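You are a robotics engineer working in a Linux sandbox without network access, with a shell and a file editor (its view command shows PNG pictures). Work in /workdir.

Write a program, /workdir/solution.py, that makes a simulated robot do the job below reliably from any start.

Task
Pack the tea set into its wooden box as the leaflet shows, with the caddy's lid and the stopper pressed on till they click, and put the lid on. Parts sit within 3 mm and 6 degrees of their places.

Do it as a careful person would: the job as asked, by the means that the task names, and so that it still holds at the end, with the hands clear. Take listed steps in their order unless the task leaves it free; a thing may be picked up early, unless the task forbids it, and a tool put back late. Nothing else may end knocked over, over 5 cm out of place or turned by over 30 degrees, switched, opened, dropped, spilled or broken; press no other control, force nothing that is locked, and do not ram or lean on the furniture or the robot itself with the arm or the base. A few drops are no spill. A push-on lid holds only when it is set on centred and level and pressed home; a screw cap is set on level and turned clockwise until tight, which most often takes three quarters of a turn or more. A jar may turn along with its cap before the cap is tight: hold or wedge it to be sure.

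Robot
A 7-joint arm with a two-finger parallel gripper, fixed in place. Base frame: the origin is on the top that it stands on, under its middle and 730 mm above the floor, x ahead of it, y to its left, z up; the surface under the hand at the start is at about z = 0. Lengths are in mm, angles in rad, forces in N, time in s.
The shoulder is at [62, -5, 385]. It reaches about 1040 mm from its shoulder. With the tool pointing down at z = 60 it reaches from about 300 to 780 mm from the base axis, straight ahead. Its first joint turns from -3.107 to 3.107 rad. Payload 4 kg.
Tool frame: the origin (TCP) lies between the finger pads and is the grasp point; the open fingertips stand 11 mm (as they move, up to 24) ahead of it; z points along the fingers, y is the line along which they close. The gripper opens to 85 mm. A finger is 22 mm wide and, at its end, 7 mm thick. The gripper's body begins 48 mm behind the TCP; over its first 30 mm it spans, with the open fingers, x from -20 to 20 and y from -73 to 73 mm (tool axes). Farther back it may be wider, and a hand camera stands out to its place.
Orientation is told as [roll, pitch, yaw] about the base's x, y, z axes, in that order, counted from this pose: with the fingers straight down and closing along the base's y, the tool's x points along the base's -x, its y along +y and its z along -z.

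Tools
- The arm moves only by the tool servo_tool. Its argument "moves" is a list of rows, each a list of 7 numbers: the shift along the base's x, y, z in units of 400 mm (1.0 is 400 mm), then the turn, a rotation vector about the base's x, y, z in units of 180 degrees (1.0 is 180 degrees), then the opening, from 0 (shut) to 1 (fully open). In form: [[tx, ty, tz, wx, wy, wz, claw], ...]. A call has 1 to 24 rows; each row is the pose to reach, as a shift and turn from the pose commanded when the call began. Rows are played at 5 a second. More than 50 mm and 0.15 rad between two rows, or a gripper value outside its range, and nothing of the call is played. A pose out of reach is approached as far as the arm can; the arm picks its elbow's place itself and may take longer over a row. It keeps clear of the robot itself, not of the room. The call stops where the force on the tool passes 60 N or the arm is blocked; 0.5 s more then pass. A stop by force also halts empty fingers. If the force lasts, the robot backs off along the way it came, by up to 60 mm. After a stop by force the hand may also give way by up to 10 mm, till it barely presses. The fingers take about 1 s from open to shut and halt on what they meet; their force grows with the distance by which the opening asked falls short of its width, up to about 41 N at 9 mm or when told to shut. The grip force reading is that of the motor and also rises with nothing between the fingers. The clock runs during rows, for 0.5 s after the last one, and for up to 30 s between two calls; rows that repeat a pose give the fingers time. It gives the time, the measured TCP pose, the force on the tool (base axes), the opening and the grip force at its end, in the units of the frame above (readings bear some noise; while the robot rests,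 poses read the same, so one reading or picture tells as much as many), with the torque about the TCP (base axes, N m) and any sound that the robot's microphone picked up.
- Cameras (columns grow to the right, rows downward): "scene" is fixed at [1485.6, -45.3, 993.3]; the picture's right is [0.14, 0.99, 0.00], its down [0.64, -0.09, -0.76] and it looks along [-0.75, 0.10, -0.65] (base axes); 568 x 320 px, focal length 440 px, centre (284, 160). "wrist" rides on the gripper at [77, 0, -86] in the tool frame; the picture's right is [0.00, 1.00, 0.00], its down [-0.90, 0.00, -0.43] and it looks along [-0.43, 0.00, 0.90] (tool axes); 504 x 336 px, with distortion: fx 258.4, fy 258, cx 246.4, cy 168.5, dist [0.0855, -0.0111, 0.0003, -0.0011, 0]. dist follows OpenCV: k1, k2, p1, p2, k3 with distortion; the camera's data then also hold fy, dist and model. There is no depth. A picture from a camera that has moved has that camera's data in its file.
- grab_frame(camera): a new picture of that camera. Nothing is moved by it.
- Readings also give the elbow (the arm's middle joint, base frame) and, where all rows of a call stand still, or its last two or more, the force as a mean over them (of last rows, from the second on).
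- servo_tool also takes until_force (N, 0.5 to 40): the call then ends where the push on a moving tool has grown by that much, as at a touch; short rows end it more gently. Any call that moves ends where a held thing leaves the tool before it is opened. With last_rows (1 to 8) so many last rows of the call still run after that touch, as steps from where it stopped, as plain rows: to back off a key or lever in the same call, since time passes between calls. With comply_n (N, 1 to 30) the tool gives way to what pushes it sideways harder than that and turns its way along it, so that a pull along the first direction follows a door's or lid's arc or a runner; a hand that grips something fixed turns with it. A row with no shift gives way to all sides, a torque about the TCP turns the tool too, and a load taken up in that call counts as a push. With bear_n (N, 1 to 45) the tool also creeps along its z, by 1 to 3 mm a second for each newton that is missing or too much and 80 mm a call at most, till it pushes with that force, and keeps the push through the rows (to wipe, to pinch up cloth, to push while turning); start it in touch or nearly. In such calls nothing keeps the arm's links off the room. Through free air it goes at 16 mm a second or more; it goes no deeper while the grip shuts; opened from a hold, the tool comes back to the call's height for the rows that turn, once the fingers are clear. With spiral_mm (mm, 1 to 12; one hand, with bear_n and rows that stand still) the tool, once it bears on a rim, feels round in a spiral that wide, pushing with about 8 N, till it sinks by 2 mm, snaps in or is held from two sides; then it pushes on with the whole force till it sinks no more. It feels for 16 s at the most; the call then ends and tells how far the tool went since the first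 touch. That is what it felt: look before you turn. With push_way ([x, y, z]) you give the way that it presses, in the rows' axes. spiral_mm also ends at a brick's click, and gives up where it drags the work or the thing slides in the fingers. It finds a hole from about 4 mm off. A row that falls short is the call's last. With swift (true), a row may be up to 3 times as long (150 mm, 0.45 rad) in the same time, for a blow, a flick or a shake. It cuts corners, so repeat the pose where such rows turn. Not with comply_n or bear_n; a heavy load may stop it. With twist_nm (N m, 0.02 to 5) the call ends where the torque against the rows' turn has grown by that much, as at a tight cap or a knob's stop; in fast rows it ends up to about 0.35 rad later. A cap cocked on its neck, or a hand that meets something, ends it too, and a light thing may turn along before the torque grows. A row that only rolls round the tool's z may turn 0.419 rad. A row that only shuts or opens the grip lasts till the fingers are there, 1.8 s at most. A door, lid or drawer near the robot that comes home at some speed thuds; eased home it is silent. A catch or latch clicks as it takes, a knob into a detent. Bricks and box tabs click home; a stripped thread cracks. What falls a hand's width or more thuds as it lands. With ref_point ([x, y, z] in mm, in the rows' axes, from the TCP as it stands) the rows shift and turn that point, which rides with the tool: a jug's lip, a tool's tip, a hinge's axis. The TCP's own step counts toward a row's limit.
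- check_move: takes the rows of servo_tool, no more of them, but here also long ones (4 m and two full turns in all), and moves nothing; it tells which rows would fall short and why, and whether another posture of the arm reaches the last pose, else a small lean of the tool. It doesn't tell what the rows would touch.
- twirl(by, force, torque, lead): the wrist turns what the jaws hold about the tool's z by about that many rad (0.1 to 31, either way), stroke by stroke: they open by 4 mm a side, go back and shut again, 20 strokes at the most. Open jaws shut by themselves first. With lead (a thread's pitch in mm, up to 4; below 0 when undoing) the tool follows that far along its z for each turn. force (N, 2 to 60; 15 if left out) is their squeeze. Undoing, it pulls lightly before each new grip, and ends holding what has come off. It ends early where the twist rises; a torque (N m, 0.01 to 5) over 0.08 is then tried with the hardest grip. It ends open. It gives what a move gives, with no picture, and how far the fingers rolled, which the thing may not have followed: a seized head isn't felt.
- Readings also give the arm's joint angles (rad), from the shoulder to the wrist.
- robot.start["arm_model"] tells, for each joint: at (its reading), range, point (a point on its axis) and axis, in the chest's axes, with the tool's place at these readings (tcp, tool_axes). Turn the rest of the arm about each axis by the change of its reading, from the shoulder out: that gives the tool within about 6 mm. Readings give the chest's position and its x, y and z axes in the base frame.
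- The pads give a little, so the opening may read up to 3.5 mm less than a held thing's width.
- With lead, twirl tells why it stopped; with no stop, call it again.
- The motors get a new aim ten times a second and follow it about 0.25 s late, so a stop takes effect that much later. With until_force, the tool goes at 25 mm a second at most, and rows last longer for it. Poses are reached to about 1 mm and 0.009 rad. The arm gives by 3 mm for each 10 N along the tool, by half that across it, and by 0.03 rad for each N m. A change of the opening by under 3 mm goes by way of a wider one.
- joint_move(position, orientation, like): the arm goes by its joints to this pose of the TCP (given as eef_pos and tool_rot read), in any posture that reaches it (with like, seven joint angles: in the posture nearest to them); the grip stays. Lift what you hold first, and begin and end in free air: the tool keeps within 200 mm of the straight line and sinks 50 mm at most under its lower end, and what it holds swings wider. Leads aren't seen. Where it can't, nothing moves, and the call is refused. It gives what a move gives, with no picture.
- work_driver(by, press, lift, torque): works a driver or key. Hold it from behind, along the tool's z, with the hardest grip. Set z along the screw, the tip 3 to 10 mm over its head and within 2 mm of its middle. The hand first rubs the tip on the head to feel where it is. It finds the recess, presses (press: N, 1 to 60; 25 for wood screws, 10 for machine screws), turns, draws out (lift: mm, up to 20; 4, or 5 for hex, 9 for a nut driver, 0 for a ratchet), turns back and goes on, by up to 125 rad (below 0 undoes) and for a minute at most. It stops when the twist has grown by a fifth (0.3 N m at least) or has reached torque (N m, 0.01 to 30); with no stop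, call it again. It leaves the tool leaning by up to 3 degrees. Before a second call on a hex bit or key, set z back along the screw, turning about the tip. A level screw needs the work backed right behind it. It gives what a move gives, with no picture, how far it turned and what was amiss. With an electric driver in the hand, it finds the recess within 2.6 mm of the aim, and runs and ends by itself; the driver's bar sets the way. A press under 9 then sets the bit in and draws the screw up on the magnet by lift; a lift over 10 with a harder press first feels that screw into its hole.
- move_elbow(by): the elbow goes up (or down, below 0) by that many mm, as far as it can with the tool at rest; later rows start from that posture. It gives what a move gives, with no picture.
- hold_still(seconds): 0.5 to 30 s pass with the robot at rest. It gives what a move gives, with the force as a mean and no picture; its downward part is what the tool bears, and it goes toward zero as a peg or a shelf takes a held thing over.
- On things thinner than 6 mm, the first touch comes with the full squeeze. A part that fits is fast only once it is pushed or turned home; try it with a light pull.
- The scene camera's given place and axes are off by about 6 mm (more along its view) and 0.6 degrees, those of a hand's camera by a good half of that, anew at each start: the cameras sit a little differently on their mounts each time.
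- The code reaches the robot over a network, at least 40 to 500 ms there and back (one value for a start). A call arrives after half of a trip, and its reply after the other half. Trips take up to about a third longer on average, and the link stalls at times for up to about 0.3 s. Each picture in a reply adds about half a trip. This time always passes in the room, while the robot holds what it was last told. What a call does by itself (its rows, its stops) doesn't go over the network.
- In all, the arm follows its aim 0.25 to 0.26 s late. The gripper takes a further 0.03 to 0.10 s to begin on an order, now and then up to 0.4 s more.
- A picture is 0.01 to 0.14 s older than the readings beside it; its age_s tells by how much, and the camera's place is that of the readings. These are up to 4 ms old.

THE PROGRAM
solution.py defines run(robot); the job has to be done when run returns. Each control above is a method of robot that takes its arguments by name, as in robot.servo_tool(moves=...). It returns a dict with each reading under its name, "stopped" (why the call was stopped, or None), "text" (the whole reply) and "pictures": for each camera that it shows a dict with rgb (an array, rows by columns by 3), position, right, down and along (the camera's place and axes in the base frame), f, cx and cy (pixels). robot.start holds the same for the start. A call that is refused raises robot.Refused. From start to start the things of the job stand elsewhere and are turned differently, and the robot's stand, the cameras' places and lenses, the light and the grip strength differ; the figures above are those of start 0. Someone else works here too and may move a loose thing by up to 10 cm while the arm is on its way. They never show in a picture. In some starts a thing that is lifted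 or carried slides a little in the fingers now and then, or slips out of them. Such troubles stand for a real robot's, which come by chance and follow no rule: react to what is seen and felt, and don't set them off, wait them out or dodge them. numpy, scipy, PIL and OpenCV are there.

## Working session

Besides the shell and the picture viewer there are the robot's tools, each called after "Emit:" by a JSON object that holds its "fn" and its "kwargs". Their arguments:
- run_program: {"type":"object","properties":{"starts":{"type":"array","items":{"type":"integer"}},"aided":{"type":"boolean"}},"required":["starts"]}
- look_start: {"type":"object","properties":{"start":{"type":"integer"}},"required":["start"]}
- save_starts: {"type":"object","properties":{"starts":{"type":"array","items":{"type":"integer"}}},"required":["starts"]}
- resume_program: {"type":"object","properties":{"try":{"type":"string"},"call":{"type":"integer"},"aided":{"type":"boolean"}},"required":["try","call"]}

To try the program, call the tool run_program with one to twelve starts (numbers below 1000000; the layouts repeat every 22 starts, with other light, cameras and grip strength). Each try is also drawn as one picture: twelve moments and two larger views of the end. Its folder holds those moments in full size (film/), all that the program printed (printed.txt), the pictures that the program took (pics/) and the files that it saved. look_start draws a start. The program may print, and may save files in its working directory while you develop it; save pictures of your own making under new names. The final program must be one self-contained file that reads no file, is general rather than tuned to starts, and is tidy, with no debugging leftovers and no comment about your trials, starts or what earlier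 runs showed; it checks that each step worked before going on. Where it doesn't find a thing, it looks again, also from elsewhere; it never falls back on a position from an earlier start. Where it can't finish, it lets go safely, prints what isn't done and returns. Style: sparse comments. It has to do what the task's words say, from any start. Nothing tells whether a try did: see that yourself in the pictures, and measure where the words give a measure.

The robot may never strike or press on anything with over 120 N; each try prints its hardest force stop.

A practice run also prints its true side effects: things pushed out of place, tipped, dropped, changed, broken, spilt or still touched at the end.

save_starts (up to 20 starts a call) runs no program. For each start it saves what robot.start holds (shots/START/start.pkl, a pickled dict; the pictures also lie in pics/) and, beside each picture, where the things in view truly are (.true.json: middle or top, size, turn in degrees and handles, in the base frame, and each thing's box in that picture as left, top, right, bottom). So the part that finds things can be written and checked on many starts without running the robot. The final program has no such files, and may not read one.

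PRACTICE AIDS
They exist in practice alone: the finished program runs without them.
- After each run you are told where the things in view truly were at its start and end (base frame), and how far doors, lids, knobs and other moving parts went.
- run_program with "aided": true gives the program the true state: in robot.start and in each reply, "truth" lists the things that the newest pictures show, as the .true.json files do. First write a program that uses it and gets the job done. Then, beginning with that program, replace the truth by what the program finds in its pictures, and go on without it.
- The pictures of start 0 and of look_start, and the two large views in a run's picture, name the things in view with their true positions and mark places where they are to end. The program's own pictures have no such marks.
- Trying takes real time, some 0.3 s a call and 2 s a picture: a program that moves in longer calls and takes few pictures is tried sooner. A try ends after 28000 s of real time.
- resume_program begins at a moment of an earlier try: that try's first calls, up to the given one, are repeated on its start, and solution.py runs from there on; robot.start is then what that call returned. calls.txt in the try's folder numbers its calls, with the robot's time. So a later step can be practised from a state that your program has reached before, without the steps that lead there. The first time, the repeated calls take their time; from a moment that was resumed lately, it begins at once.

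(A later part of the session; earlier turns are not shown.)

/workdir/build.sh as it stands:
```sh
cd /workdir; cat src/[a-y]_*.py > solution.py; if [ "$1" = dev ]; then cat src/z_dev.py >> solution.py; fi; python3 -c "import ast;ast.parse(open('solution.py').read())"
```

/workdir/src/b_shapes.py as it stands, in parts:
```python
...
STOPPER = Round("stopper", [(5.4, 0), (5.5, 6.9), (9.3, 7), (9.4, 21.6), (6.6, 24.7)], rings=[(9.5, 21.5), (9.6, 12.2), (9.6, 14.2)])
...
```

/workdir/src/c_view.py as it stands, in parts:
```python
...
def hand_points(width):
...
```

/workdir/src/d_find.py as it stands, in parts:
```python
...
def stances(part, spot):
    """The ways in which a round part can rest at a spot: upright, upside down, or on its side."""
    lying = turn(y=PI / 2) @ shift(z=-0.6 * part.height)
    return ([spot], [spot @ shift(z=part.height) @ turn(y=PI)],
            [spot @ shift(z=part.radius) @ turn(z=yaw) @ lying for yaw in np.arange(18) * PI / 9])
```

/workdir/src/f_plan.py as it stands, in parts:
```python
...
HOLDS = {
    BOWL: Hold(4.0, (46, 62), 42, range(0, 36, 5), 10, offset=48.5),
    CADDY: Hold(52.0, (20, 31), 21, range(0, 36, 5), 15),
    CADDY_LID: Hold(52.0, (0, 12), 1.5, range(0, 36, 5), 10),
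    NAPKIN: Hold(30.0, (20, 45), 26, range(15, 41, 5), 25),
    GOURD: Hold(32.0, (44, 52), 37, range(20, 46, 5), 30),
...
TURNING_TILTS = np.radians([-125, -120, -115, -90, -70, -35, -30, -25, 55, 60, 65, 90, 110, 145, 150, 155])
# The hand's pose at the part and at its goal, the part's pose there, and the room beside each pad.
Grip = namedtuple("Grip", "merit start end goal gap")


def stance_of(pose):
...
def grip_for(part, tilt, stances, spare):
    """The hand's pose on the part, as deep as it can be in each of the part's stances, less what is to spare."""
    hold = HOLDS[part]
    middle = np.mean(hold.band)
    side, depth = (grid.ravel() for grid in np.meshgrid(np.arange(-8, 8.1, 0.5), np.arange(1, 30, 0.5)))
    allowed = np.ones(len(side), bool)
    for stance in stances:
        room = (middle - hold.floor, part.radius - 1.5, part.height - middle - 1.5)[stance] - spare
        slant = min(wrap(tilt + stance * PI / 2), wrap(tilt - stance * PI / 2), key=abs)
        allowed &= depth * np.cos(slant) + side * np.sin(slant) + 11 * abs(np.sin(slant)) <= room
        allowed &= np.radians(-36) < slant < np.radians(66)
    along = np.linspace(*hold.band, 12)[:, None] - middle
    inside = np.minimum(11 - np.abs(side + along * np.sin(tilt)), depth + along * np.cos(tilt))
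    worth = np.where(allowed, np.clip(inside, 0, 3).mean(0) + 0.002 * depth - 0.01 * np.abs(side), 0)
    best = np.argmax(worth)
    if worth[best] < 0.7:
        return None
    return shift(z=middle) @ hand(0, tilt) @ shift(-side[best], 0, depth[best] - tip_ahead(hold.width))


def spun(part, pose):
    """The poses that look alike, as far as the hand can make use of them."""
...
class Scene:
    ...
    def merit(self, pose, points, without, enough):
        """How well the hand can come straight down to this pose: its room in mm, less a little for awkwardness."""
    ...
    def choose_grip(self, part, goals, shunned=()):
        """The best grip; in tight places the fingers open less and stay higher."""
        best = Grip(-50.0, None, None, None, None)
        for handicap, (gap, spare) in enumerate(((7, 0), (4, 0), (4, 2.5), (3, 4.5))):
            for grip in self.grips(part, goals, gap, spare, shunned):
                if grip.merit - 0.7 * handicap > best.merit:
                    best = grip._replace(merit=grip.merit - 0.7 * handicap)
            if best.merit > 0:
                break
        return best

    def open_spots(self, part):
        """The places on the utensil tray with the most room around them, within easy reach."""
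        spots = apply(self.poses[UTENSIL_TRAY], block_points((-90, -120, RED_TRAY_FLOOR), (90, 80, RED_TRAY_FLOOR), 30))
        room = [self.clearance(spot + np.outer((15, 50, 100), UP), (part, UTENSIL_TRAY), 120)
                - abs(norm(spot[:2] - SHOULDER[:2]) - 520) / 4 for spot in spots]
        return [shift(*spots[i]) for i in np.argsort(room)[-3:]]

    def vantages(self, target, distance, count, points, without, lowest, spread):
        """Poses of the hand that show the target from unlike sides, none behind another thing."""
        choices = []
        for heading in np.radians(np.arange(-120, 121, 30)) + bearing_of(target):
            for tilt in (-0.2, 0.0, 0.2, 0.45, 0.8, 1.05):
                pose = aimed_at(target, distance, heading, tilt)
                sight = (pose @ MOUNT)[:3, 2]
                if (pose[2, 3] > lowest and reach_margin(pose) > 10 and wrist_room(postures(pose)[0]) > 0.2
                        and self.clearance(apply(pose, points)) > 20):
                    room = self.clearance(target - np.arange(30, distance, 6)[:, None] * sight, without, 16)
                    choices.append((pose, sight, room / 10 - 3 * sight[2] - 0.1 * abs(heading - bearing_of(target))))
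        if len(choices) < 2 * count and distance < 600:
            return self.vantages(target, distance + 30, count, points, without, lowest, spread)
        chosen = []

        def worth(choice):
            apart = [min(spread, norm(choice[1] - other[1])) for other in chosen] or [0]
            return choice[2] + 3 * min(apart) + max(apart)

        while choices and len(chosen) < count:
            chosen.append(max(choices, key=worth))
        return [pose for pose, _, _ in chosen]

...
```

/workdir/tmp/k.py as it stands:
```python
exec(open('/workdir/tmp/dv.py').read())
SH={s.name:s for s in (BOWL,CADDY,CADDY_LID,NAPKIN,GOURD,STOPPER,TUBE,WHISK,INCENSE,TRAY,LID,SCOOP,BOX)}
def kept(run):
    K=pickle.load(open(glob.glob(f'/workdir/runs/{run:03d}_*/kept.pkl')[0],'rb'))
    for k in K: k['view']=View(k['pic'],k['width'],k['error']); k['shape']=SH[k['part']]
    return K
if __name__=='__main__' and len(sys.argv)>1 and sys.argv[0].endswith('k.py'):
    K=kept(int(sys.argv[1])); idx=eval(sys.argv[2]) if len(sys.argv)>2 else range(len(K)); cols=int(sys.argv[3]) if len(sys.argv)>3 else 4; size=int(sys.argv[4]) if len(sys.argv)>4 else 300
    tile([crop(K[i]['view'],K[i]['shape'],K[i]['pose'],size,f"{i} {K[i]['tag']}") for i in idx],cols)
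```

```bash
cd /workdir; cat src/g_look.py; cat src/z_dev.py
```

```text
# ---------------------------------------------------------------- looking about

STANDING = (3, 3, 0.2, 1e-3, 1e-3, 0.05)
LEANING = (4, 4, 5, 0.1, 0.1, 0.05)
# Rings of pictures round the base: how far out they aim, the hand's tilt, the camera's distance, the bearings.
SWEEPS = [[(330, 0.3, 460, range(-112, 81, 32)), (660, 0.55, 460, range(80, -101, -20))],
          [(280, 0.5, 540, range(-96, 81, 32)), (520, 0.1, 470, range(70, -111, -20)),
           (780, 0.8, 460, range(-90, 71, 20))]]


def log(*words):
    pass


class Lookout:
    """Moves the hand about and keeps the scene up to date with what its camera sees."""

    def __init__(self, robot):
        self.arm = Arm(robot)
        self.scene = Scene()
        self.poses = self.scene.poses
        self.held = self.in_hand = self.table = None
        self.sweeps = 0

    def load(self):
        """The points of the hand and of what it holds, in the tool frame."""
        points = hand_points(max(self.arm.width, self.arm.opening))
        return np.vstack([points, apply(self.in_hand, self.held.points)]) if self.held else points

    def rise(self, height):
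        self.arm.follow(self.scene.way_up(self.arm.aim, max(height, self.arm.aim[2, 3]), self.load()), slowest=4)

    def travel(self, goal):
        arm, points = self.arm, self.load()
        for path in self.scene.routes(arm.aim, goal, arm.reading["joint angles"], points):
            if arm.can_follow(path):
                return arm.follow(path)
        log("by joints")
        self.rise(400)
        down = self.scene.way_up(goal, max(400, goal[2, 3]), points)
        if not arm.move_by_joints(down[-1]):
            raise Trouble("the arm finds no way there")
        arm.follow(down[::-1] + [goal])

    def unfold(self):
        """Brings the arm, high over the table, into the posture that the routes count on."""
        self.rise(390)
        bearing = np.clip(bearing_of(self.arm.aim[:3, 3]), -1.3, 1.3)
        self.arm.move_by_joints(shift(SHOULDER[0]) @ turn(z=bearing) @ shift(480, 0, 390) @ hand(0, 0.3))

    def masked(self, view):
        return view.without([apply(view.tool @ self.in_hand, self.held.points)] if self.held else [])

    def views_from(self, poses):
        """Pictures from those of the poses that the hand gets to."""
        views = []
        for pose in poses:
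            try:
                self.travel(pose)
            except Trouble:
                if self.held:
                    raise
                continue
            if not self.held and self.arm.opening < FULL_OPENING and pose[2, 3] > Box.RIM:
                self.arm.set_opening(FULL_OPENING)
            views.append(self.masked(self.arm.look()))
        if not views:
            raise Trouble("the hand gets to no place to look from")
        return views

    def views_of(self, shape, count=2, close=False):
        pose = self.poses[shape]
        target = apply(pose, 0.6 * shape.height * UP)
        distance, lowest, spread = (150, 50, 1.2) if close else (220 + shape.radius * 0.7, Box.RIM + 25, 0.5)
        points = self.load() if self.held else hand_points(FULL_OPENING)
        return self.views_from(self.scene.vantages(target, distance, count, points, (shape,), lowest, spread))

    def survey(self):
        """Looks over the whole table for the things whose places are not known."""
        poses = [within_reach(aimed_at(apply(shift(SHOULDER[0]) @ turn(z=bearing), np.array([out, 0, 0])),
                                       distance, bearing, tilt), 15)
                 for out, tilt, distance, bearings in SWEEPS[self.sweeps % 2] for bearing in np.radians(bearings)]
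        views = self.views_from(poses)
        self.sweeps += 1
        if self.table is None:
            self.table = table_hue(views)
        for shape in MARKS:
            if shape not in self.poses:
                level = 0.0 if shape not in HOLDS else 2 + SCOOP_RESTS * (shape is SCOOP)
                pose = self.recognise(shape, views, np.array([350, 0, level]), 950)
                if pose is not None and shape is BOX and self.sweeps == 1:
                    pose, self.arm.camera_error, _ = calibrate(views, pose)
                if pose is not None:
                    self.scene.put(shape, pose)
            if shape in self.poses and not isinstance(shape, RedTray):
                views = [view.without([apply(self.poses[shape], shape.points)]) for view in views]

    def recognise(self, shape, views, centre, reach, least=0.75):
        """The pose of the shape near the centre, where no other thing stands; None if it is not seen."""
        found = find(shape, views, self.table, centre, reach, self.scene.rest)
        log("  find", shape.name, [(round(m, 2), *p[:2, 3].round().tolist()) for m, p in found[:3]])
        for merit, pose in found:
            if merit < {LEAFLET: 0.95, LID_TRAY: 0.55}.get(shape, least):
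                break
            if isinstance(shape, RedTray):
                free = not self.scene.floor(pose[:3, 3]) or self.scene.over(shape, pose[:3, 3])
            else:
                core = apply(pose, shape.points * 0.5 + (0, 0, shape.height / 4))
                free = shape is BOX or self.scene.clearance(core, (shape, UTENSIL_TRAY, LID_TRAY, STAND)) > 0
            turned = shape is BOX and self.scene.packed and abs(wrap(yaw_of(pose) - self.box_yaw())) > PI / 2
            if free and not turned:
                return pose
        return None

    def box_yaw(self):
        part, place = next(iter(self.scene.packed.items()))
        return yaw_of(self.poses[part] @ inverse(place))

    def locate(self, shape):
        """Finds the thing near where it was last or, failing that, anywhere; gives close views of it."""
        for _ in range(6):
            if shape not in self.poses:
                self.survey()
                continue
            last = self.poses[shape][:3, 3]
            views = self.views_of(shape)
            centre = np.append(last[:2], self.scene.rest(shape, last))
            pose = self.recognise(shape, views, centre, 130 + shape.radius)
            if pose is None and shape.spins:
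                pose = self.recognise(shape, views, centre, 130 + shape.radius, least=0.45)
            if pose is None:
                del self.poses[shape]
                continue
            self.scene.put(shape, pose)
            if norm(pose[:2, 3] - last[:2]) < 30:
                if self.sharpen(shape, views):
                    return views
                del self.poses[shape]
        raise Trouble(f"the {shape.name} is nowhere to be seen")

    def sharpen(self, shape, views):
        """Works out how the thing stands; tells whether the pictures bear it out."""
        if shape not in HOLDS:
            return self.track(shape, views) > 0.4
        pose, support = fit(views, shape, self.poses[shape], STANDING)
        leaning, better = fit(views, shape, pose, LEANING, reaches=(8, 6, 4, 2.5, 1.5, 1.5))
        log("  sharpen", shape.name, pose[:3, 3], support, leaning[:3, 3], np.degrees(lean_of(leaning)), better)
        self.keep(views, shape, pose, "locate")
        if better > support + 0.12 and shape is not STOPPER:
            pose, support = leaning, better
        if shape.spins and (shape is STOPPER or support < 0.5):
            self.scene.put(shape, pose)
            pose, support = self.examine(shape)
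        self.scene.put(shape, pose)
        return support > 0.45

    def examine(self, part):
        """Tells from slanting views which way up a round part is."""
        views = self.views_of(part, 3, close=True)
        point = self.poses[part][:3, 3]
        span = 0.2 * part.height
        best = [max((seek(views, part, pose, (span, span, 0, 0, 0, 0), (3, 3, 0.3, 0.01, 0.01, 0.15), spacing=span / 3)
                     for pose in poses), key=lambda result: result[1])
                for poses in stances(part, shift(*point[:2], self.scene.rest(part, point)))]
        log("  stances", [round(b[1], 2) for b in best])
        best = max(best, key=lambda result: result[1] + 0.05 * (stance_of(result[0]) == 0))
        self.keep(views, part, best[0], "stance")
        return best

    def track(self, shape, views, span=6):
        """Corrects a pose that may be a little off, if the pictures bear it out; tells how well they do."""
        pose = self.poses[shape]
        on_it = [apply(self.poses[part], part.points) for part in self.scene.packed
                 if shape in (BOX, TRAY) and self.poses[part][2, 3] > pose[2, 3] + 1]
        views = [view.without(on_it) for view in views]
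        new, support = seek(views, shape, pose, (span, span, 0, 0, 0, 0), STANDING)
        log("  track", shape.name, step_between(pose, new)[[0, 1, 2, 5]] * (1, 1, 1, 57.3), support)
        self.keep(views, shape, new, "track")
        if support > 0.4:
            self.scene.put(shape, new)
        return support

    def missing(self, views, point, without):
        """The loose things near the point that the pictures should show and do not."""
        gone = []
        for shape, pose in list(self.poses.items()):
            if shape is STAND or shape in without or shape in self.scene.packed:
                continue
            if shape.distance(apply(inverse(pose), point)) > 170 or max(v.share(shape, pose) for v in views) < 0.35:
                continue
            pose, _ = fit(views, shape, pose, STANDING)
            borne = []
            for view in views:
                points, offsets, weights, _ = edge_evidence(view, shape, pose, 2.0)
                if len(points):
                    shown = ~self.scene.hidden(points, view.eye, (shape,))
                    borne += list(((weights > 0) & (np.abs(offsets) < 1.2))[shown])
            log("    near", shape.name, len(borne), np.mean(borne or [0]), step_between(self.poses[shape], pose)[:2])
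            if len(borne) >= 30 and np.mean(borne) < 0.4:
                gone.append(shape)
            elif len(borne) >= 60 and np.mean(borne) > 0.7 and len(views) > 1 and shape is not BOX:
                self.scene.put(shape, pose)
        return gone

    def calibrate(self):
        """Finds how the camera sits on the hand, from the box's known shape."""
        for _ in range(3):
            self.locate(BOX)
            target = self.poses[BOX][:3, 3] + 70 * UP
            views = self.views_from(self.scene.vantages(target, 300, 3, self.load(), (BOX,), Box.RIM + 50, 0.7))
            box, error, support = calibrate(views, self.poses[BOX])
            log("calibrated", error[:3, 3], np.degrees(rotvec(error)), support)
            if support > 0.85:
                self.scene.put(BOX, box)
                self.arm.camera_error = error
                return

    def keep(self, *what):
        pass




import pickle, traceback, sys, time
np.set_printoptions(precision=2, suppress=True, linewidth=200)
NAMES = {BOX: "wooden tea set box", CADDY: "black lacquer caddy", NAPKIN: "blue and white napkin tube", TRAY: "pale inner tray",
         GOURD: "green sweets gourd", TUBE: "brown whisk tube", BOWL: "travel tea bowl", WHISK: "small bamboo whisk", SCOOP: "bamboo tea scoop",
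         LID: "wooden box lid", INCENSE: "yellow incense case", CADDY_LID: "black caddy lid", STOPPER: "straw stopper",
         UTENSIL_TRAY: "red utensil tray", LEAFLET: "tea set leaflet", LID_TRAY: "red lid tray"}
KEPT = []
TRUTH = {}
def truth_poses(truth):
    T = {t["name"]: t for t in truth}
    return {s: shift(*T[n]["centre"][:2], T[n]["foot_top_z"][0]) @ turn(z=np.radians(T[n]["yaw"])) for s, n in NAMES.items() if n in T}
def keep(self, views, part, pose, tag):
    t = TRUTH.get(NAMES[part])
    for view in views:
        KEPT.append(dict(pic=view.picture, width=view.width, error=self.arm.camera_error, part=part.name, pose=pose, tag=tag, truth=dict(TRUTH), time=self.arm.reading["time_s"]))
    if t and tag in ("hand", "track", "stance") and part is not BOX:
        c = apply(pose, np.array([0, 0, part.height / 2]))
        log("      truth-est", np.array(t["centre"]) - c, "tilt", t["tilt"], round(np.degrees(lean_of(pose)), 1))
Lookout.keep = keep
_init = View.__init__
def init(self, picture, *a):
    _init(self, picture, *a); self.picture = dict(picture)
View.__init__ = init
LOG = open("log.txt", "w")
class Spy:
    def __init__(self, robot): self.robot = robot; self.time = 0; self.calls = 0
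    def __getattr__(self, name):
        f = getattr(self.robot, name)
        if name not in ("servo_tool", "grab_frame", "check_move", "joint_move"): return f
        def call(**k):
            self.calls += 1
            r = f(**k)
            self.time = r.get("time_s", self.time)
            TRUTH.update({t["name"]: t for t in r.get("truth", [])})
            if "heard" in r["text"]: log("      HEARD", [l for l in r["text"].splitlines() if "heard" in l])
            if r.get("stopped") and "as was asked" not in r["stopped"]: log("      STOP", r["stopped"][:90], r.get("contact_force"))
            return r
        return call
_run, _print = run, print
def run(robot):
    global log, print
    robot = Spy(robot)
    def log(*w): _print(f"[{robot.time:.0f} #{robot.calls}]", *[round(float(x), 2) if isinstance(x, float) else x for x in w], file=LOG, flush=True)
    def print(*w): log("PRINT", *w); _print(f"[{robot.time:.0f}]", *w)
    try:
        _run(robot)
    except Exception:
        traceback.print_exc(file=sys.stdout)
    log("cpu", time.process_time())
    pickle.dump(KEPT, open("kept.pkl", "wb"))
```

```bash
cd /workdir; cat src/h_pack.py; cat tmp/t5.py
```

```text
# ---------------------------------------------------------------- the job

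# A part, the thing that it goes on, its place there, how deep it sinks in, and how far short of that it may first stop.
Step = namedtuple("Step", "part base place sinks short")


def well(part):
    return Step(part, BOX, (*Box.WELLS[part.name][:2], Box.FLOOR), Box.LINING - Box.FLOOR, 4.5)


STEPS = [well(BOWL), Step(CADDY, BOWL, (0, 0, 13), 5, 2.2), Step(CADDY_LID, CADDY, (0, 0, 34), 8, 5.0),
         well(NAPKIN), well(GOURD), Step(STOPPER, GOURD, (0, 0, 55), 8, 4.5),
         well(TUBE), Step(WHISK, TUBE, (0, 0, 4), 54, 20.0),
         Step(TRAY, BOX, (0, 0, Box.LEDGE), Box.RIM - Box.LEDGE, 3.0),
         Step(SCOOP, TRAY, (0, InnerTray.RESTS, InnerTray.NOTCH), 5, 2.4),
         Step(INCENSE, TRAY, (0, InnerTray.RING, InnerTray.FLOOR), 4, 2.0),
         Step(LID, BOX, (0, 0, Box.RIM - BoxLid.PLUG), BoxLid.PLUG, 1.8)]
CLICKING = (CADDY_LID, STOPPER)
PECKS = [(0, 0)] + [(far * np.cos(angle), far * np.sin(angle))
                    for far, angles in ((1.4, (0, 3, 1, 4, 2, 5)), (2.8, (0.5, 3.5, 1.5, 4.5, 2.5, 5.5)))
                    for angle in np.array(angles) * PI / 3]


class Packer(Lookout):
    def __init__(self, robot):
        super().__init__(robot)
        self.done = []
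        self.origin = self.mark = None
        self.shunned, self.slides = [], 0

    def goal(self, step):
        """The part's place; a round base gives only its position, since it stands upright."""
        base = self.poses[step.base]
        return (shift(*base[:3, 3]) if step.base.spins else base) @ shift(*step.place)

    def gripping(self):
        return 0.45 * HOLDS[self.held].width < self.arm.width < HOLDS[self.held].width + 4

    def in_fingers(self, view):
        pose, support = fit([view], self.held, view.tool @ self.in_hand, (3, 1, 2, 1e-3, 1e-3, 1e-3), view.tool)
        return (inverse(view.tool) @ pose)[:3, 3], support

    def watch(self):
        """A picture, in which the held part has to sit as it did when it was gripped."""
        view = self.arm.look()
        if not self.gripping():
            raise Trouble(f"the {self.held.name} slipped out")
        place, support = self.in_fingers(view)
        log("  watch", place - self.mark[0], support, self.mark[1], self.arm.width)
        self.keep([view], self.held, view.tool @ self.in_hand, "hand")
        if (norm(place - self.mark[0]) > 2.2 or support < 0.55 * self.mark[1]) and self.slides < 2:
            self.slides += 1
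            raise Trouble(f"the {self.held.name} slid in the fingers")
        return view

    def approach(self, part, grip):
        """Brings the open fingers round the part, looking at it and its neighbours on the way down."""
        arm = self.arm
        relative = inverse(self.poses[part]) @ grip.start
        self.rise(Box.RIM + 25)
        arm.opening = HOLDS[part].width + 2 * grip.gap
        self.travel(within_reach(raised(grip.start, 80)))
        for height in (28, 0):
            view = arm.look()
            pose, support = fit([view], part, self.poses[part], STANDING, reaches=(7, 5, 3.5, 2.5, 1.5))
            log("  seen", step_between(self.poses[part], pose)[:3], support)
            self.keep([view], part, pose, "hover")
            if support < 0.4:
                raise Trouble(f"the {part.name} is no longer where it was")
            self.scene.put(part, pose)
            self.check_neighbours(part, [view])
            goal = raised(pose @ relative, height)
            if arm.feel(goal, 10 if height else 4):
                self.shunned.append(goal)
                raise Trouble(f"the hand touched something beside the {part.name}")
            arm.settle(goal, 0.8, tries=3)

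    def check_neighbours(self, part, views):
        """Looks up the things around the part that have been moved."""
        for shape in self.missing(views, self.poses[part][:3, 3], [part] + self.vouched):
            self.vouched.append(shape)
            self.locate(shape)
            raise Trouble(f"the {shape.name} had to be found anew")

    def pick(self, part, grip):
        arm = self.arm
        if grip.merit < -4:
            raise Trouble(f"the hand has no room to take the {part.name}")
        log("grip", part.name, grip.merit, grip.gap, np.degrees([heading_of(grip.start), heading_of(grip.end), np.arccos(-grip.start[2, 2])]))
        self.approach(part, grip)
        arm.set_opening(0)
        view = arm.look()
        span = 14 if part is BOWL else 4
        pose, support = seek([view], part, self.poses[part], (span, span, 0, 0, 0, 0), STANDING)
        log("  gripped", arm.width, arm.reading["finger_force"], step_between(self.poses[part], pose)[[0, 1, 5]] * (1, 1, 57.3), support)
        self.keep([view], part, pose, "gripped")
        del self.poses[part]
        self.held, self.in_hand, self.origin = part, inverse(view.tool) @ pose, pose
        if not self.gripping():
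            self.release(pose)
            raise Trouble(f"the fingers missed the {part.name}")
        self.mark = self.in_fingers(view)
        arm.follow([raised(arm.aim, 16)], slowest=4)
        if part is BOWL:
            view = arm.look()
            pose, _ = seek([view], part, view.tool @ self.in_hand, (8, 0, 5, 0, 0.15, 0),
                           (3, 1.5, 2, 0.04, 0.05, 0.01), view.tool)
            log("  bowl", step_between(self.in_hand, inverse(view.tool) @ pose) * (1, 1, 1, 57.3, 57.3, 57.3))
            self.in_hand = inverse(view.tool) @ pose
            self.mark = self.in_fingers(view)
        self.watch()

    def hand_for(self, goal, like):
        """The hand's pose that has the held part at the goal; a round part is spun to keep the hand like that."""
        pose = goal @ inverse(self.in_hand)
        if self.held.spins:
            towards = rotvec(inverse(goal) @ like @ self.in_hand)
            for _ in range(4):
                goal = goal @ turn(z=towards[2] if norm(towards) < 3 else 1.5)
                towards = rotvec(inverse(goal) @ like @ self.in_hand)
            pose = goal @ inverse(self.in_hand)
        return pose

    def release(self, pose):
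        part, arm = self.held, self.arm
        arm.set_opening(max(arm.width, HOLDS[part].width) + 6)
        self.held = None
        self.scene.put(part, pose)
        arm.follow([raised(arm.aim, 12), within_reach(raised(arm.aim, 45), 2)], slowest=4)

    def set_down(self, goal, like):
        """Puts the held part down in the open."""
        target = self.hand_for(goal, like)
        self.travel(within_reach(raised(target, 22), 2))
        self.arm.settle(raised(target, 22), 1.0, tries=2)
        self.arm.feel(raised(target, -6), 2)
        self.release(goal)

    def set_upright(self, part):
        """Turns a part up by quarter turns, putting it down on the utensil tray in between."""
        for _ in range(5):
            stance = stance_of(self.poses[part])
            if stance == 0:
                return
            spots = [stances(part, spot) for spot in self.scene.open_spots(part)]
            upright, lying = [poses[0][0] for poses in spots], [pose for poses in spots for pose in poses[2][::2]]
            grip = self.scene.choose_grip(part, upright if stance == 1 else lying, self.shunned)
            if stance == 1 and grip.merit < 1:
                grip = max(grip, self.scene.choose_grip(part, lying, self.shunned), key=lambda grip: grip.merit)
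            self.pick(part, grip)
            self.set_down(grip.goal, grip.end)
            self.locate(part)
        raise Trouble(f"the {part.name} does not stand up")

    def hover(self, step, end):
        """Takes the part over its place, which is looked at anew; gives the hand's pose at the place."""
        end = inverse(self.poses[BOX]) @ end
        for _ in range(3):
            goal = self.goal(step)
            self.travel(within_reach(raised(self.hand_for(goal, self.poses[BOX] @ end),
                                            max(Box.RIM + 25 - goal[2, 3], 40))))
            view = self.masked(self.watch())
            if step.part in (TRAY, LID) or self.track(BOX, [view]) > 0.65:
                return self.hand_for(self.goal(step), self.poses[BOX] @ end)
            self.locate(BOX)
        raise Trouble("the box is not where it was")

    def seat(self, step, target):
        """Lowers the part until it bears; where it stops on an edge, tries beside that spot."""
        arm = self.arm
        above = raised(target, step.sinks + 3)
        arm.follow([raised(above, arm.aim[2, 3] - above[2, 3])])
        if arm.feel(raised(above, 5), 12):
            raise Trouble(f"the {step.part.name} met something on the way down")
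        self.watch()
        for offset in PECKS:
            aim = shift(*offset) @ target
            arm.settle(raised(aim, step.sinks + 3), 0.4, 0.005)
            if not arm.feel(raised(aim, -6), 2):
                break
            short = arm.pose[2, 3] - target[2, 3]
            log("  touch", np.round(offset, 1), step_between(target, arm.pose) * (1, 1, 1, 57.3, 57.3, 57.3), arm.clicked)
            if short < step.short:
                return
            arm.follow([raised(arm.aim, max(2.0, step.sinks + 3 - short))], slowest=4)
        raise Trouble(f"the {step.part.name} does not go into its place")

    def push(self, lowest):
        """Presses down bit by bit until a click, a firm stop or that height, then eases off."""
        arm = self.arm
        for _ in range(12):
            clicked = arm.clicked
            arm.play([raised(arm.aim, -1.5)] * 2)
            log("  push", arm.pose[2, 3] - lowest, arm.force, arm.clicked)
            if clicked or arm.force[2] > 35 or arm.pose[2, 3] < lowest:
                break
        arm.play([arm.pose] * 2)

    def press_with_tips(self, part, like):
        """Presses the released part home with the shut fingertips."""
        arm = self.arm
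        arm.set_opening(0)
        tips = apply(like, block_points((-11, -7, tip_ahead(0)), (11, 7, tip_ahead(0)), 11))
        top = apply(self.poses[part], part.height * UP)
        target = shift(*(top - tips[tips[:, 2] < tips[:, 2].min() + 1].mean(0))) @ like
        arm.settle(raised(target, 14), 1.0)
        arm.feel(raised(target, -5), 2)
        self.push(target[2, 3] - 5)
        home = arm.clicked or abs(arm.pose[2, 3] - target[2, 3]) < 1.2
        arm.follow([raised(arm.aim, 40)], slowest=4)
        if not home:
            raise Trouble(f"the {part.name} does not click home")

    def confirm(self, step):
        """Looks at the part in its place."""
        part = step.part
        views = self.views_of(part)
        if part is not LID and self.track(BOX, views) < 0.65:
            self.locate(BOX)
        goal = self.goal(step)
        self.scene.put(part, goal)
        support = self.track(part, views, 4)
        off = step_between(goal, self.poses[part])
        log("placed", part.name, off[[0, 1, 5]] * (1, 1, 57.3), support)
        if support < 0.4 or norm(off[:2]) > 2.8 or (not part.spins and abs(off[5]) > 0.08):
            raise Trouble(f"the {part.name} does not sit in its place")
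        self.scene.packed[part] = inverse(self.poses[BOX]) @ self.poses[part]

    def pack(self, step):
        part, arm = step.part, self.arm
        self.check_neighbours(part, self.locate(part))
        self.set_upright(part)
        goal = self.goal(step)
        goals = [goal, goal @ turn(z=PI)] if part is LID else [goal]
        grip = self.scene.choose_grip(part, goals, self.shunned)
        self.pick(part, grip)
        if grip.goal is not goal:
            self.in_hand = self.in_hand @ turn(z=PI)
        target = self.hover(step, grip.end)
        arm.clicked = False
        self.seat(step, target)
        if part in CLICKING:
            self.push(target[2, 3] - 3)
        self.release(self.goal(step))
        if part in CLICKING and not arm.clicked:
            self.press_with_tips(part, target)
        self.confirm(step)

    def let_go(self):
        """Puts back what the hand holds, or notes where it fell."""
        for _ in range(3):
            try:
                if self.held and self.gripping():
                    self.set_down(self.origin, self.origin @ inverse(self.in_hand))
            except Trouble as trouble:
                print(f"While putting it back, {trouble}.")
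        if self.held and self.gripping():
            self.arm.feel(raised(self.arm.aim, -self.arm.aim[2, 3]), 8)
            self.release(self.arm.aim @ self.in_hand)
        if self.held:
            part, pose, self.held = self.held, self.arm.aim @ self.in_hand, None
            self.scene.put(part, raised(pose, self.origin[2, 3] - pose[2, 3]))

    def run(self):
        self.unfold()
        self.survey()
        for _ in range(2):
            if not all(shape in self.poses for shape in MARKS if shape is not LID_TRAY):
                self.survey()
        self.calibrate()
        for step in STEPS:
            self.shunned, self.vouched, self.slides = [], [], 0
            for attempt in range(8):
                try:
                    if attempt or step.part in (TRAY, LID):
                        self.locate(BOX)
                    self.pack(step)
                    self.done.append(step.part)
                    break
                except Trouble as trouble:
                    print(f"Trying again: {trouble}.")
                    self.let_go()
            else:
                return


def run(robot):
    packer = Packer(robot)
    try:
        packer.run()
    except Trouble as trouble:
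        print(f"Giving up: {trouble}.")
    try:
        packer.let_go()
        packer.rise(250)
    except Trouble as trouble:
        print(f"While drawing back, {trouble}.")
    left = [step.part.name for step in STEPS if step.part not in packer.done]
    print(f"Not done: {', '.join(left)}." if left else "The tea set is packed and the lid is on.")
exec(open('/workdir/tmp/k.py').read().split("if __name__")[0])
_src=open('/workdir/src/z_dev.py').read(); exec(_src[:_src.index('def keep')])
import time
for f in sorted(glob.glob('/workdir/runs/01[67]_*/kept.pkl'),key=lambda f:int(f.split('start')[1].split('/')[0])):
    st=int(f.split('start')[1].split('/')[0])
    if st%2!=int(sys.argv[1]): continue
    K=pickle.load(open(f,'rb')); T=truth_poses(K[-1]['truth'].values())
    p=Packer.__new__(Packer); p.scene=Scene(); p.poses=p.scene.poses; p.poses.update(T); out=[]; t0=time.time()
    for step in STEPS:
        goal=p.goal(step); goals=[goal,goal@turn(z=PI)] if step.part is LID else [goal]
        if step.part is STOPPER and st in (1,3,14,15):
            c=p.poses[STOPPER]
            p.poses[STOPPER]=stances(STOPPER,c)[1][0] if st>3 else c@shift(z=9.4)@turn(z=np.radians(0))@turn(y=PI/2)@shift(z=-12.4)
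            if st<4: p.poses[STOPPER]=shift(*c[:3,3])@shift(z=9.4)@turn(z=np.radians({1:-135,3:-44}[st]))@turn(y=PI/2)@shift(z=-12.4)
            for _ in range(4):
                stance=stance_of(p.poses[STOPPER])
                if stance==0: break
                spots=[stances(STOPPER,s) for s in p.scene.open_spots(STOPPER)]
                up,ly=[q[0][0] for q in spots],[x for q in spots for x in q[2][::2]]
                g=p.scene.choose_grip(STOPPER,up if stance==1 else ly)
                if stance==1 and g.merit<1: g=max(g,p.scene.choose_grip(STOPPER,ly),key=lambda g:g.merit)
                if g.start is None: out.append('NOGRIP'); break
                out.append(f"<{stance}->{stance_of(g.goal)} {g.merit:.1f} g{g.gap} t{np.degrees(np.arccos(-g.start[2,2])):.0f},{np.degrees(np.arccos(-g.end[2,2])):.0f}>"); p.poses[STOPPER]=g.goal
        g=p.scene.choose_grip(step.part,goals)
        out.append(f"{g.merit:.1f}"+('' if g.gap==7 else f"(g{g.gap})"))
        p.poses[step.part]=goal
    print(st,*out,'t',round(time.time()-t0),flush=True)
```

```bash
cd /workdir; python3 - <<'E'
import re
s=open('src/f_plan.py').read()
s=s.replace("""    middle = np.mean(hold.band)
    side, depth""","""    middle, floor = np.mean(hold.band), 1.5 if any(stances) else hold.floor
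    side, depth""")
s=s.replace("room = (middle - hold.floor, part.radius","room = (middle - floor, part.radius")
open('src/f_plan.py','w').write(s)
t=open('tmp/t5.py').read()
t=t.replace("if st%2!=int(sys.argv[1]): continue","if str(st) not in sys.argv[1].split(','): continue")
open('tmp/t5.py','w').write(t)
E
(python3 tmp/t5.py 1,3 & python3 tmp/t5.py 14,15; wait)
```

```text
1 9.7 5.6 6.5 1.9 7.3 <1->1 8.3 g4 t0,0> <1->0 9.4 g7 t35,55> 1.0 3.4 8.6 9.5 4.1 6.8 9.7 t 43
14 9.6 5.2 7.1 2.2 8.0 <2->1 9.7 g7 t35,55> <1->1 9.8 g7 t0,0> <1->0 9.6 g7 t30,60> 2.1 1.6 6.7 9.7 4.3 6.5 9.7 t 49
15 9.6 5.7 6.2 2.2 6.6 <2->1 9.6 g7 t35,55> <1->1 9.8 g7 t0,0> <1->1 9.8 g7 t0,0> <1->1 9.8 g7 t0,0> -50.0(gNone) 3.3 8.4 9.5 4.1 6.7 9.7 t 38
3 9.2 5.4 6.9 1.7 7.8 <1->1 -1.2 g7 t25,25> <1->0 9.4 g7 t30,60> 1.5 0.8 7.6 9.4 2.9 6.8 9.7 t 51
```

```bash
cd /workdir; python3 - <<'E'
s=open('src/f_plan.py').read()
s=s.replace('''    def vantages(self, target''','''    def handy_lies(self, part, spots):
        """Those ways for a part to lie at the spots from which the hand can best stand it up."""
        points = hand_points(HOLDS[part].width + 14)
        grips = [grip for grip in (grip_for(part, tilt, {0, 1}, 0) for tilt in TURNING_TILTS) if grip is not None]
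        lies = []
        for spot in spots:
            poses = stances(part, spot)[2]
            merits = np.array([max(self.merit(other @ grip, points, (part,), 12.0)
                                   for grip in grips for other in spun(part, pose)[::3]) for pose in poses])
            lies += zip(np.min([np.roll(merits, k) for k in (-1, 0, 1)], 0), poses)
        lies.sort(key=lambda lie: -lie[0])
        return [pose for merit, pose in lies[:12] if merit > lies[0][0] - 2]

    def vantages(self, target''')
open('src/f_plan.py','w').write(s)
s=open('src/h_pack.py').read()
s=s.replace('''            spots = [stances(part, spot) for spot in self.scene.open_spots(part)]
            upright, lying = [poses[0][0] for poses in spots], [pose for poses in spots for pose in poses[2][::2]]
            grip = self.scene.choose_grip(part, upright if stance == 1 else lying, self.shunned)
            if stance == 1 and grip.merit < 1:
                grip = max(grip, self.scene.choose_grip(part, lying, self.shunned), key=lambda grip: grip.merit)
''','''            spots = self.scene.open_spots(part)
            grip = self.scene.choose_grip(part, spots, self.shunned) if stance == 1 else NO_GRIP
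            if grip.merit < 1:
                lying = self.scene.choose_grip(part, self.scene.handy_lies(part, spots), self.shunned)
                grip = max(grip, lying, key=lambda grip: grip.merit)
''')
s=s.replace("        self.shunned, self.slides = [], 0\n","        self.shunned, self.vouched, self.slides = [], [], 0\n",1)
open('src/h_pack.py','w').write(s)
s=open('src/f_plan.py').read()
s=s.replace('''Grip = namedtuple("Grip", "merit start end goal gap")
''','''Grip = namedtuple("Grip", "merit start end goal gap")
NO_GRIP = Grip(-50.0, None, None, None, None)
''').replace("best = Grip(-50.0, None, None, None, None)\n        for","best = NO_GRIP\n        for")
open('src/f_plan.py','w').write(s)
t=open('tmp/t5.py').read()
a=t.index("                spots=[stances"); b=t.index("                if g.start is None")
t=t[:a]+"""                spots=p.scene.open_spots(STOPPER)
                g=p.scene.choose_grip(STOPPER,spots) if stance==1 else NO_GRIP
                if g.merit<1: g=max(g,p.scene.choose_grip(STOPPER,p.scene.handy_lies(STOPPER,spots)),key=lambda g:g.merit)
"""+t[b:]
open('tmp/t5.py','w').write(t)
E
(python3 tmp/t5.py 1,3 & python3 tmp/t5.py 14,15; wait); sh build.sh dev
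```

```text
14 9.6 5.2 7.1 2.2 8.0 <2->1 9.6 g7 t35,55> <1->0 9.6 g7 t30,60> 2.1 1.6 6.7 9.7 4.3 6.5 9.7 t 47
1 9.7 5.6 6.5 1.9 7.3 <1->1 8.3 g4 t0,0> <1->0 9.3 g7 t35,55> 1.0 3.4 8.6 9.5 4.1 6.8 9.7 t 48
15 9.6 5.7 6.2 2.2 6.6 <2->1 9.5 g7 t30,60> <1->0 9.6 g7 t35,55> 0.5 3.3 8.4 9.5 4.1 6.7 9.7 t 44
3 9.2 5.4 6.9 1.7 7.8 <1->1 -1.2 g7 t25,25> <1->0 9.3 g7 t30,60> 1.5 0.8 7.6 9.4 2.9 6.8 9.7 t 58
```

Emit:
{"fn": "run_program", "kwargs": {"starts": [2,7,1,14], "aided": true}}

```text
start 2: the program ran to its end; ended at 1154 s after 814 calls; force stops 0; side effects: none; picture: runs/018_start2/film.png
truly, at the start (base frame, mm): wooden tea set box middle [350.0, 149.0, 67.0], turned 138.0 degrees; black lacquer caddy middle [475.0, 232.0, 21.0], turned -83.0 degrees; blue and white napkin tube middle [880.0, -22.0, 26.0], turned 62.0 degrees; pale inner tray middle [266.0, 505.0, 17.0], turned 132.0 degrees; green sweets gourd middle [530.0, 289.0, 32.0], turned 38.0 degrees; brown whisk tube middle [714.0, 93.0, 33.0], turned 44.0 degrees; travel tea bowl middle [663.0, -87.0, 35.0], turned 171.0 degrees; small bamboo whisk middle [658.0, 64.0, 47.0], turned -18.0 degrees; bamboo tea scoop middle [539.0, -91.0, 17.0], turned 135.0 degrees; wooden box lid middle [125.0, 380.0, 21.0], turned 132.0 degrees; yellow incense case middle [604.0, 13.0, 13.0], turned -48.0 degrees; black caddy lid middle [537.0, -16.0, 14.0], turned -53.0 degrees; straw stopper middle [450.0, -21.0, 17.0], turned -171.0 degrees; red utensil tray middle [631.0, 2.0, 7.0], turned 135.0 degrees
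truly, at the end (base frame, mm): wooden tea set box middle [349.0, 150.0, 67.0], turned 138.0 degrees; wooden box lid middle [350.0, 151.0, 145.0], turned 138.0 degrees
[214] Trying again: the caddy is no longer where it was.
[400] Trying again: the napkin tube slid in the fingers.
[774] Trying again: the inner tray slid in the fingers.
[776] While putting it back, a move was cut short (stopped in row 3: the held thing left the tool; the commanded pose is now the measured one).
[921] Trying again: the inner tray does not go into its place.
[1154] The tea set is packed and the lid is on.

start 7: the program ran to its end; ended at 3326 s after 2209 calls; force stops 0; side effects: none; picture: runs/018_start7/film.png
truly, at the start (base frame, mm): wooden tea set box middle [401.0, 119.0, 67.0], turned 134.0 degrees; black lacquer caddy middle [833.0, -145.0, 21.0], turned -114.0 degrees; blue and white napkin tube middle [596.0, 197.0, 26.0], turned 71.0 degrees; pale inner tray middle [296.0, 463.0, 17.0], turned 131.0 degrees; green sweets gourd middle [769.0, 52.0, 36.0], turned 5.0 degrees; brown whisk tube middle [646.0, 92.0, 33.0], turned -156.0 degrees; travel tea bowl middle [691.0, -101.0, 35.0], turned 135.0 degrees; small bamboo whisk middle [486.0, 373.0, 43.0], turned 94.0 degrees; bamboo tea scoop middle [575.0, -126.0, 17.0], turned 135.0 degrees; wooden box lid middle [155.0, 339.0, 21.0], turned 131.0 degrees; yellow incense case middle [543.0, 163.0, 9.0], turned 158.0 degrees; black caddy lid middle [564.0, 5.0, 14.0], turned 135.0 degrees; straw stopper middle [510.0, 273.0, 13.0], turned -45.0 degrees; red lid tray middle [221.0, 397.0, 7.0], turned 131.0 degrees
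truly, at the end (base frame, mm): wooden tea set box middle [401.0, 119.0, 67.0], turned 134.0 degrees; blue and white napkin tube middle [354.0, 104.0, 34.0], turned -25.0 degrees; pale inner tray middle [296.0, 463.0, 17.0], turned 131.0 degrees; green sweets gourd middle [322.0, 147.0, 40.0], turned 180.0 degrees; brown whisk tube middle [646.0, 92.0, 33.0], turned -156.0 degrees; travel tea bowl middle [437.0, 82.0, 39.0], turned 172.0 degrees; small bamboo whisk middle [486.0, 373.0, 43.0], turned 94.0 degrees; bamboo tea scoop middle [575.0, -126.0, 17.0], turned 135.0 degrees; wooden box lid middle [155.0, 339.0, 21.0], turned 131.0 degrees; yellow incense case middle [543.0, 163.0, 9.0], turned 158.0 degrees; black caddy lid middle [437.0, 84.0, 65.0], turned 167.0 degrees; straw stopper middle [322.0, 147.0, 76.0], turned 126.0 degrees
truly, parts that move: red gift box inner wall turns from 90 (shut) to 0 (open) degrees: 0 at the start, 0 to 0 on the way, 0 at the end
[172] Trying again: the bowl slid in the fingers.
[371] Trying again: the caddy lid slid in the fingers.
[437] Trying again: the caddy lid slid in the fingers.
[1115] Trying again: the whisk tube is nowhere to be seen.
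[1408] Trying again: the whisk tube is nowhere to be seen.
[1743] Trying again: the whisk tube is nowhere to be seen.
[2041] Trying again: the whisk tube is nowhere to be seen.
[2387] Trying again: the whisk tube is nowhere to be seen.
[2681] Trying again: the whisk tube is nowhere to be seen.
[3023] Trying again: the whisk tube is nowhere to be seen.
[3323] Trying again: the whisk tube is nowhere to be seen.
[3326] Not done: whisk tube, whisk, inner tray, scoop, incense case, box lid.

start 1: the program ran to its end; ended at 3367 s after 2267 calls; force stops 0; side effects: none; picture: runs/018_start1/film.png
truly, at the start (base frame, mm): wooden tea set box middle [392.0, 115.0, 67.0], turned 130.0 degrees; black lacquer caddy middle [613.0, -44.0, 25.0], turned 135.0 degrees; blue and white napkin tube middle [758.0, 161.0, 26.0], turned -131.0 degrees; pale inner tray middle [295.0, 454.0, 17.0], turned 132.0 degrees; green sweets gourd middle [485.0, 361.0, 32.0], turned 39.0 degrees; brown whisk tube middle [631.0, 86.0, 33.0], turned 110.0 degrees; travel tea bowl middle [831.0, -102.0, 33.0], turned -141.0 degrees; small bamboo whisk middle [692.0, -67.0, 47.0], turned 65.0 degrees; bamboo tea scoop middle [574.0, -126.0, 17.0], turned 135.0 degrees; wooden box lid middle [156.0, 328.0, 21.0], turned 132.0 degrees; yellow incense case middle [574.0, 183.0, 9.0], turned 124.0 degrees; black caddy lid middle [563.0, 5.0, 14.0], turned 135.0 degrees; straw stopper middle [701.0, 132.0, 13.0], turned 141.0 degrees; red lid tray middle [221.0, 387.0, 7.0], turned 132.0 degrees
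truly, at the end (base frame, mm): wooden tea set box middle [392.0, 115.0, 67.0], turned 130.0 degrees; blue and white napkin tube middle [345.0, 103.0, 34.0], turned 118.0 degrees; pale inner tray middle [295.0, 454.0, 17.0], turned 132.0 degrees; green sweets gourd middle [315.0, 146.0, 40.0], turned 169.0 degrees; brown whisk tube middle [631.0, 86.0, 33.0], turned 110.0 degrees; travel tea bowl middle [423.0, 75.0, 39.0], turned -135.0 degrees; small bamboo whisk middle [692.0, -67.0, 47.0], turned 65.0 degrees; bamboo tea scoop middle [575.0, -126.0, 17.0], turned 135.0 degrees; wooden box lid middle [156.0, 328.0, 21.0], turned 132.0 degrees; yellow incense case middle [574.0, 183.0, 9.0], turned 124.0 degrees; black caddy lid middle [423.0, 75.0, 65.0], turned 143.0 degrees; straw stopper middle [315.0, 146.0, 76.0], turned 117.0 degrees
[237] Trying again: the caddy slid in the fingers.
[297] Trying again: the caddy slid in the fingers.
[300] While putting it back, a move was cut short (stopped in row 4: the held thing left the tool; the commanded pose is now the measured one).
[339] Trying again: the caddy is no longer where it was.
[557] Trying again: the napkin tube slid in the fingers.
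[1217] Trying again: the whisk tube is nowhere to be seen.
[1495] Trying again: the whisk tube is nowhere to be seen.
[1826] Trying again: the whisk tube is nowhere to be seen.
[2116] Trying again: the whisk tube is nowhere to be seen.
[2449] Trying again: the whisk tube is nowhere to be seen.
[2738] Trying again: the whisk tube is nowhere to be seen.
[3072] Trying again: the whisk tube is nowhere to be seen.
[3363] Trying again: the whisk tube is nowhere to be seen.
[3366] Not done: whisk tube, whisk, inner tray, scoop, incense case, box lid.

start 14: the program ran to its end; ended at 2885 s after 2182 calls; force stops 0; side effects: none; picture: runs/018_start14/film.png
truly, at the start (base frame, mm): wooden tea set box middle [402.0, 217.0, 67.0], turned -136.0 degrees; black lacquer caddy middle [277.0, 69.0, 21.0], turned -129.0 degrees; blue and white napkin tube middle [782.0, -85.0, 26.0], turned 36.0 degrees; pale inner tray middle [276.0, 492.0, 17.0], turned 133.0 degrees; green sweets gourd middle [459.0, 401.0, 32.0], turned 24.0 degrees; brown whisk tube middle [715.0, 109.0, 33.0], turned 76.0 degrees; travel tea bowl middle [661.0, -78.0, 35.0], turned 137.0 degrees; small bamboo whisk middle [716.0, -7.0, 47.0], turned 166.0 degrees; bamboo tea scoop middle [545.0, -107.0, 17.0], turned 137.0 degrees; wooden box lid middle [137.0, 365.0, 21.0], turned 133.0 degrees; yellow incense case middle [612.0, 43.0, 13.0], turned 163.0 degrees; black caddy lid middle [509.0, 14.0, 14.0], turned 104.0 degrees; straw stopper middle [609.0, 229.0, 13.0], turned -121.0 degrees; red utensil tray middle [634.0, -12.0, 7.0], turned 137.0 degrees; tea set leaflet middle [320.0, -200.0, 133.0], turned 136.0 degrees
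truly, at the end (base frame, mm): wooden tea set box middle [402.0, 217.0, 67.0], turned -136.0 degrees; wooden box lid middle [402.0, 218.0, 145.0], turned 44.0 degrees
[205] Trying again: the caddy slid in the fingers.
[262] Trying again: the caddy slid in the fingers.
[1152] Trying again: the whisk tube is nowhere to be seen.
[1436] Trying again: the whisk tube is nowhere to be seen.
[1680] Trying again: the whisk tube is nowhere to be seen.
[1966] Trying again: the whisk tube is nowhere to be seen.
[2227] Trying again: the whisk tube is nowhere to be seen.
[2521] Trying again: the whisk tube is nowhere to be seen.
[2885] The tea set is packed and the lid is on.
```

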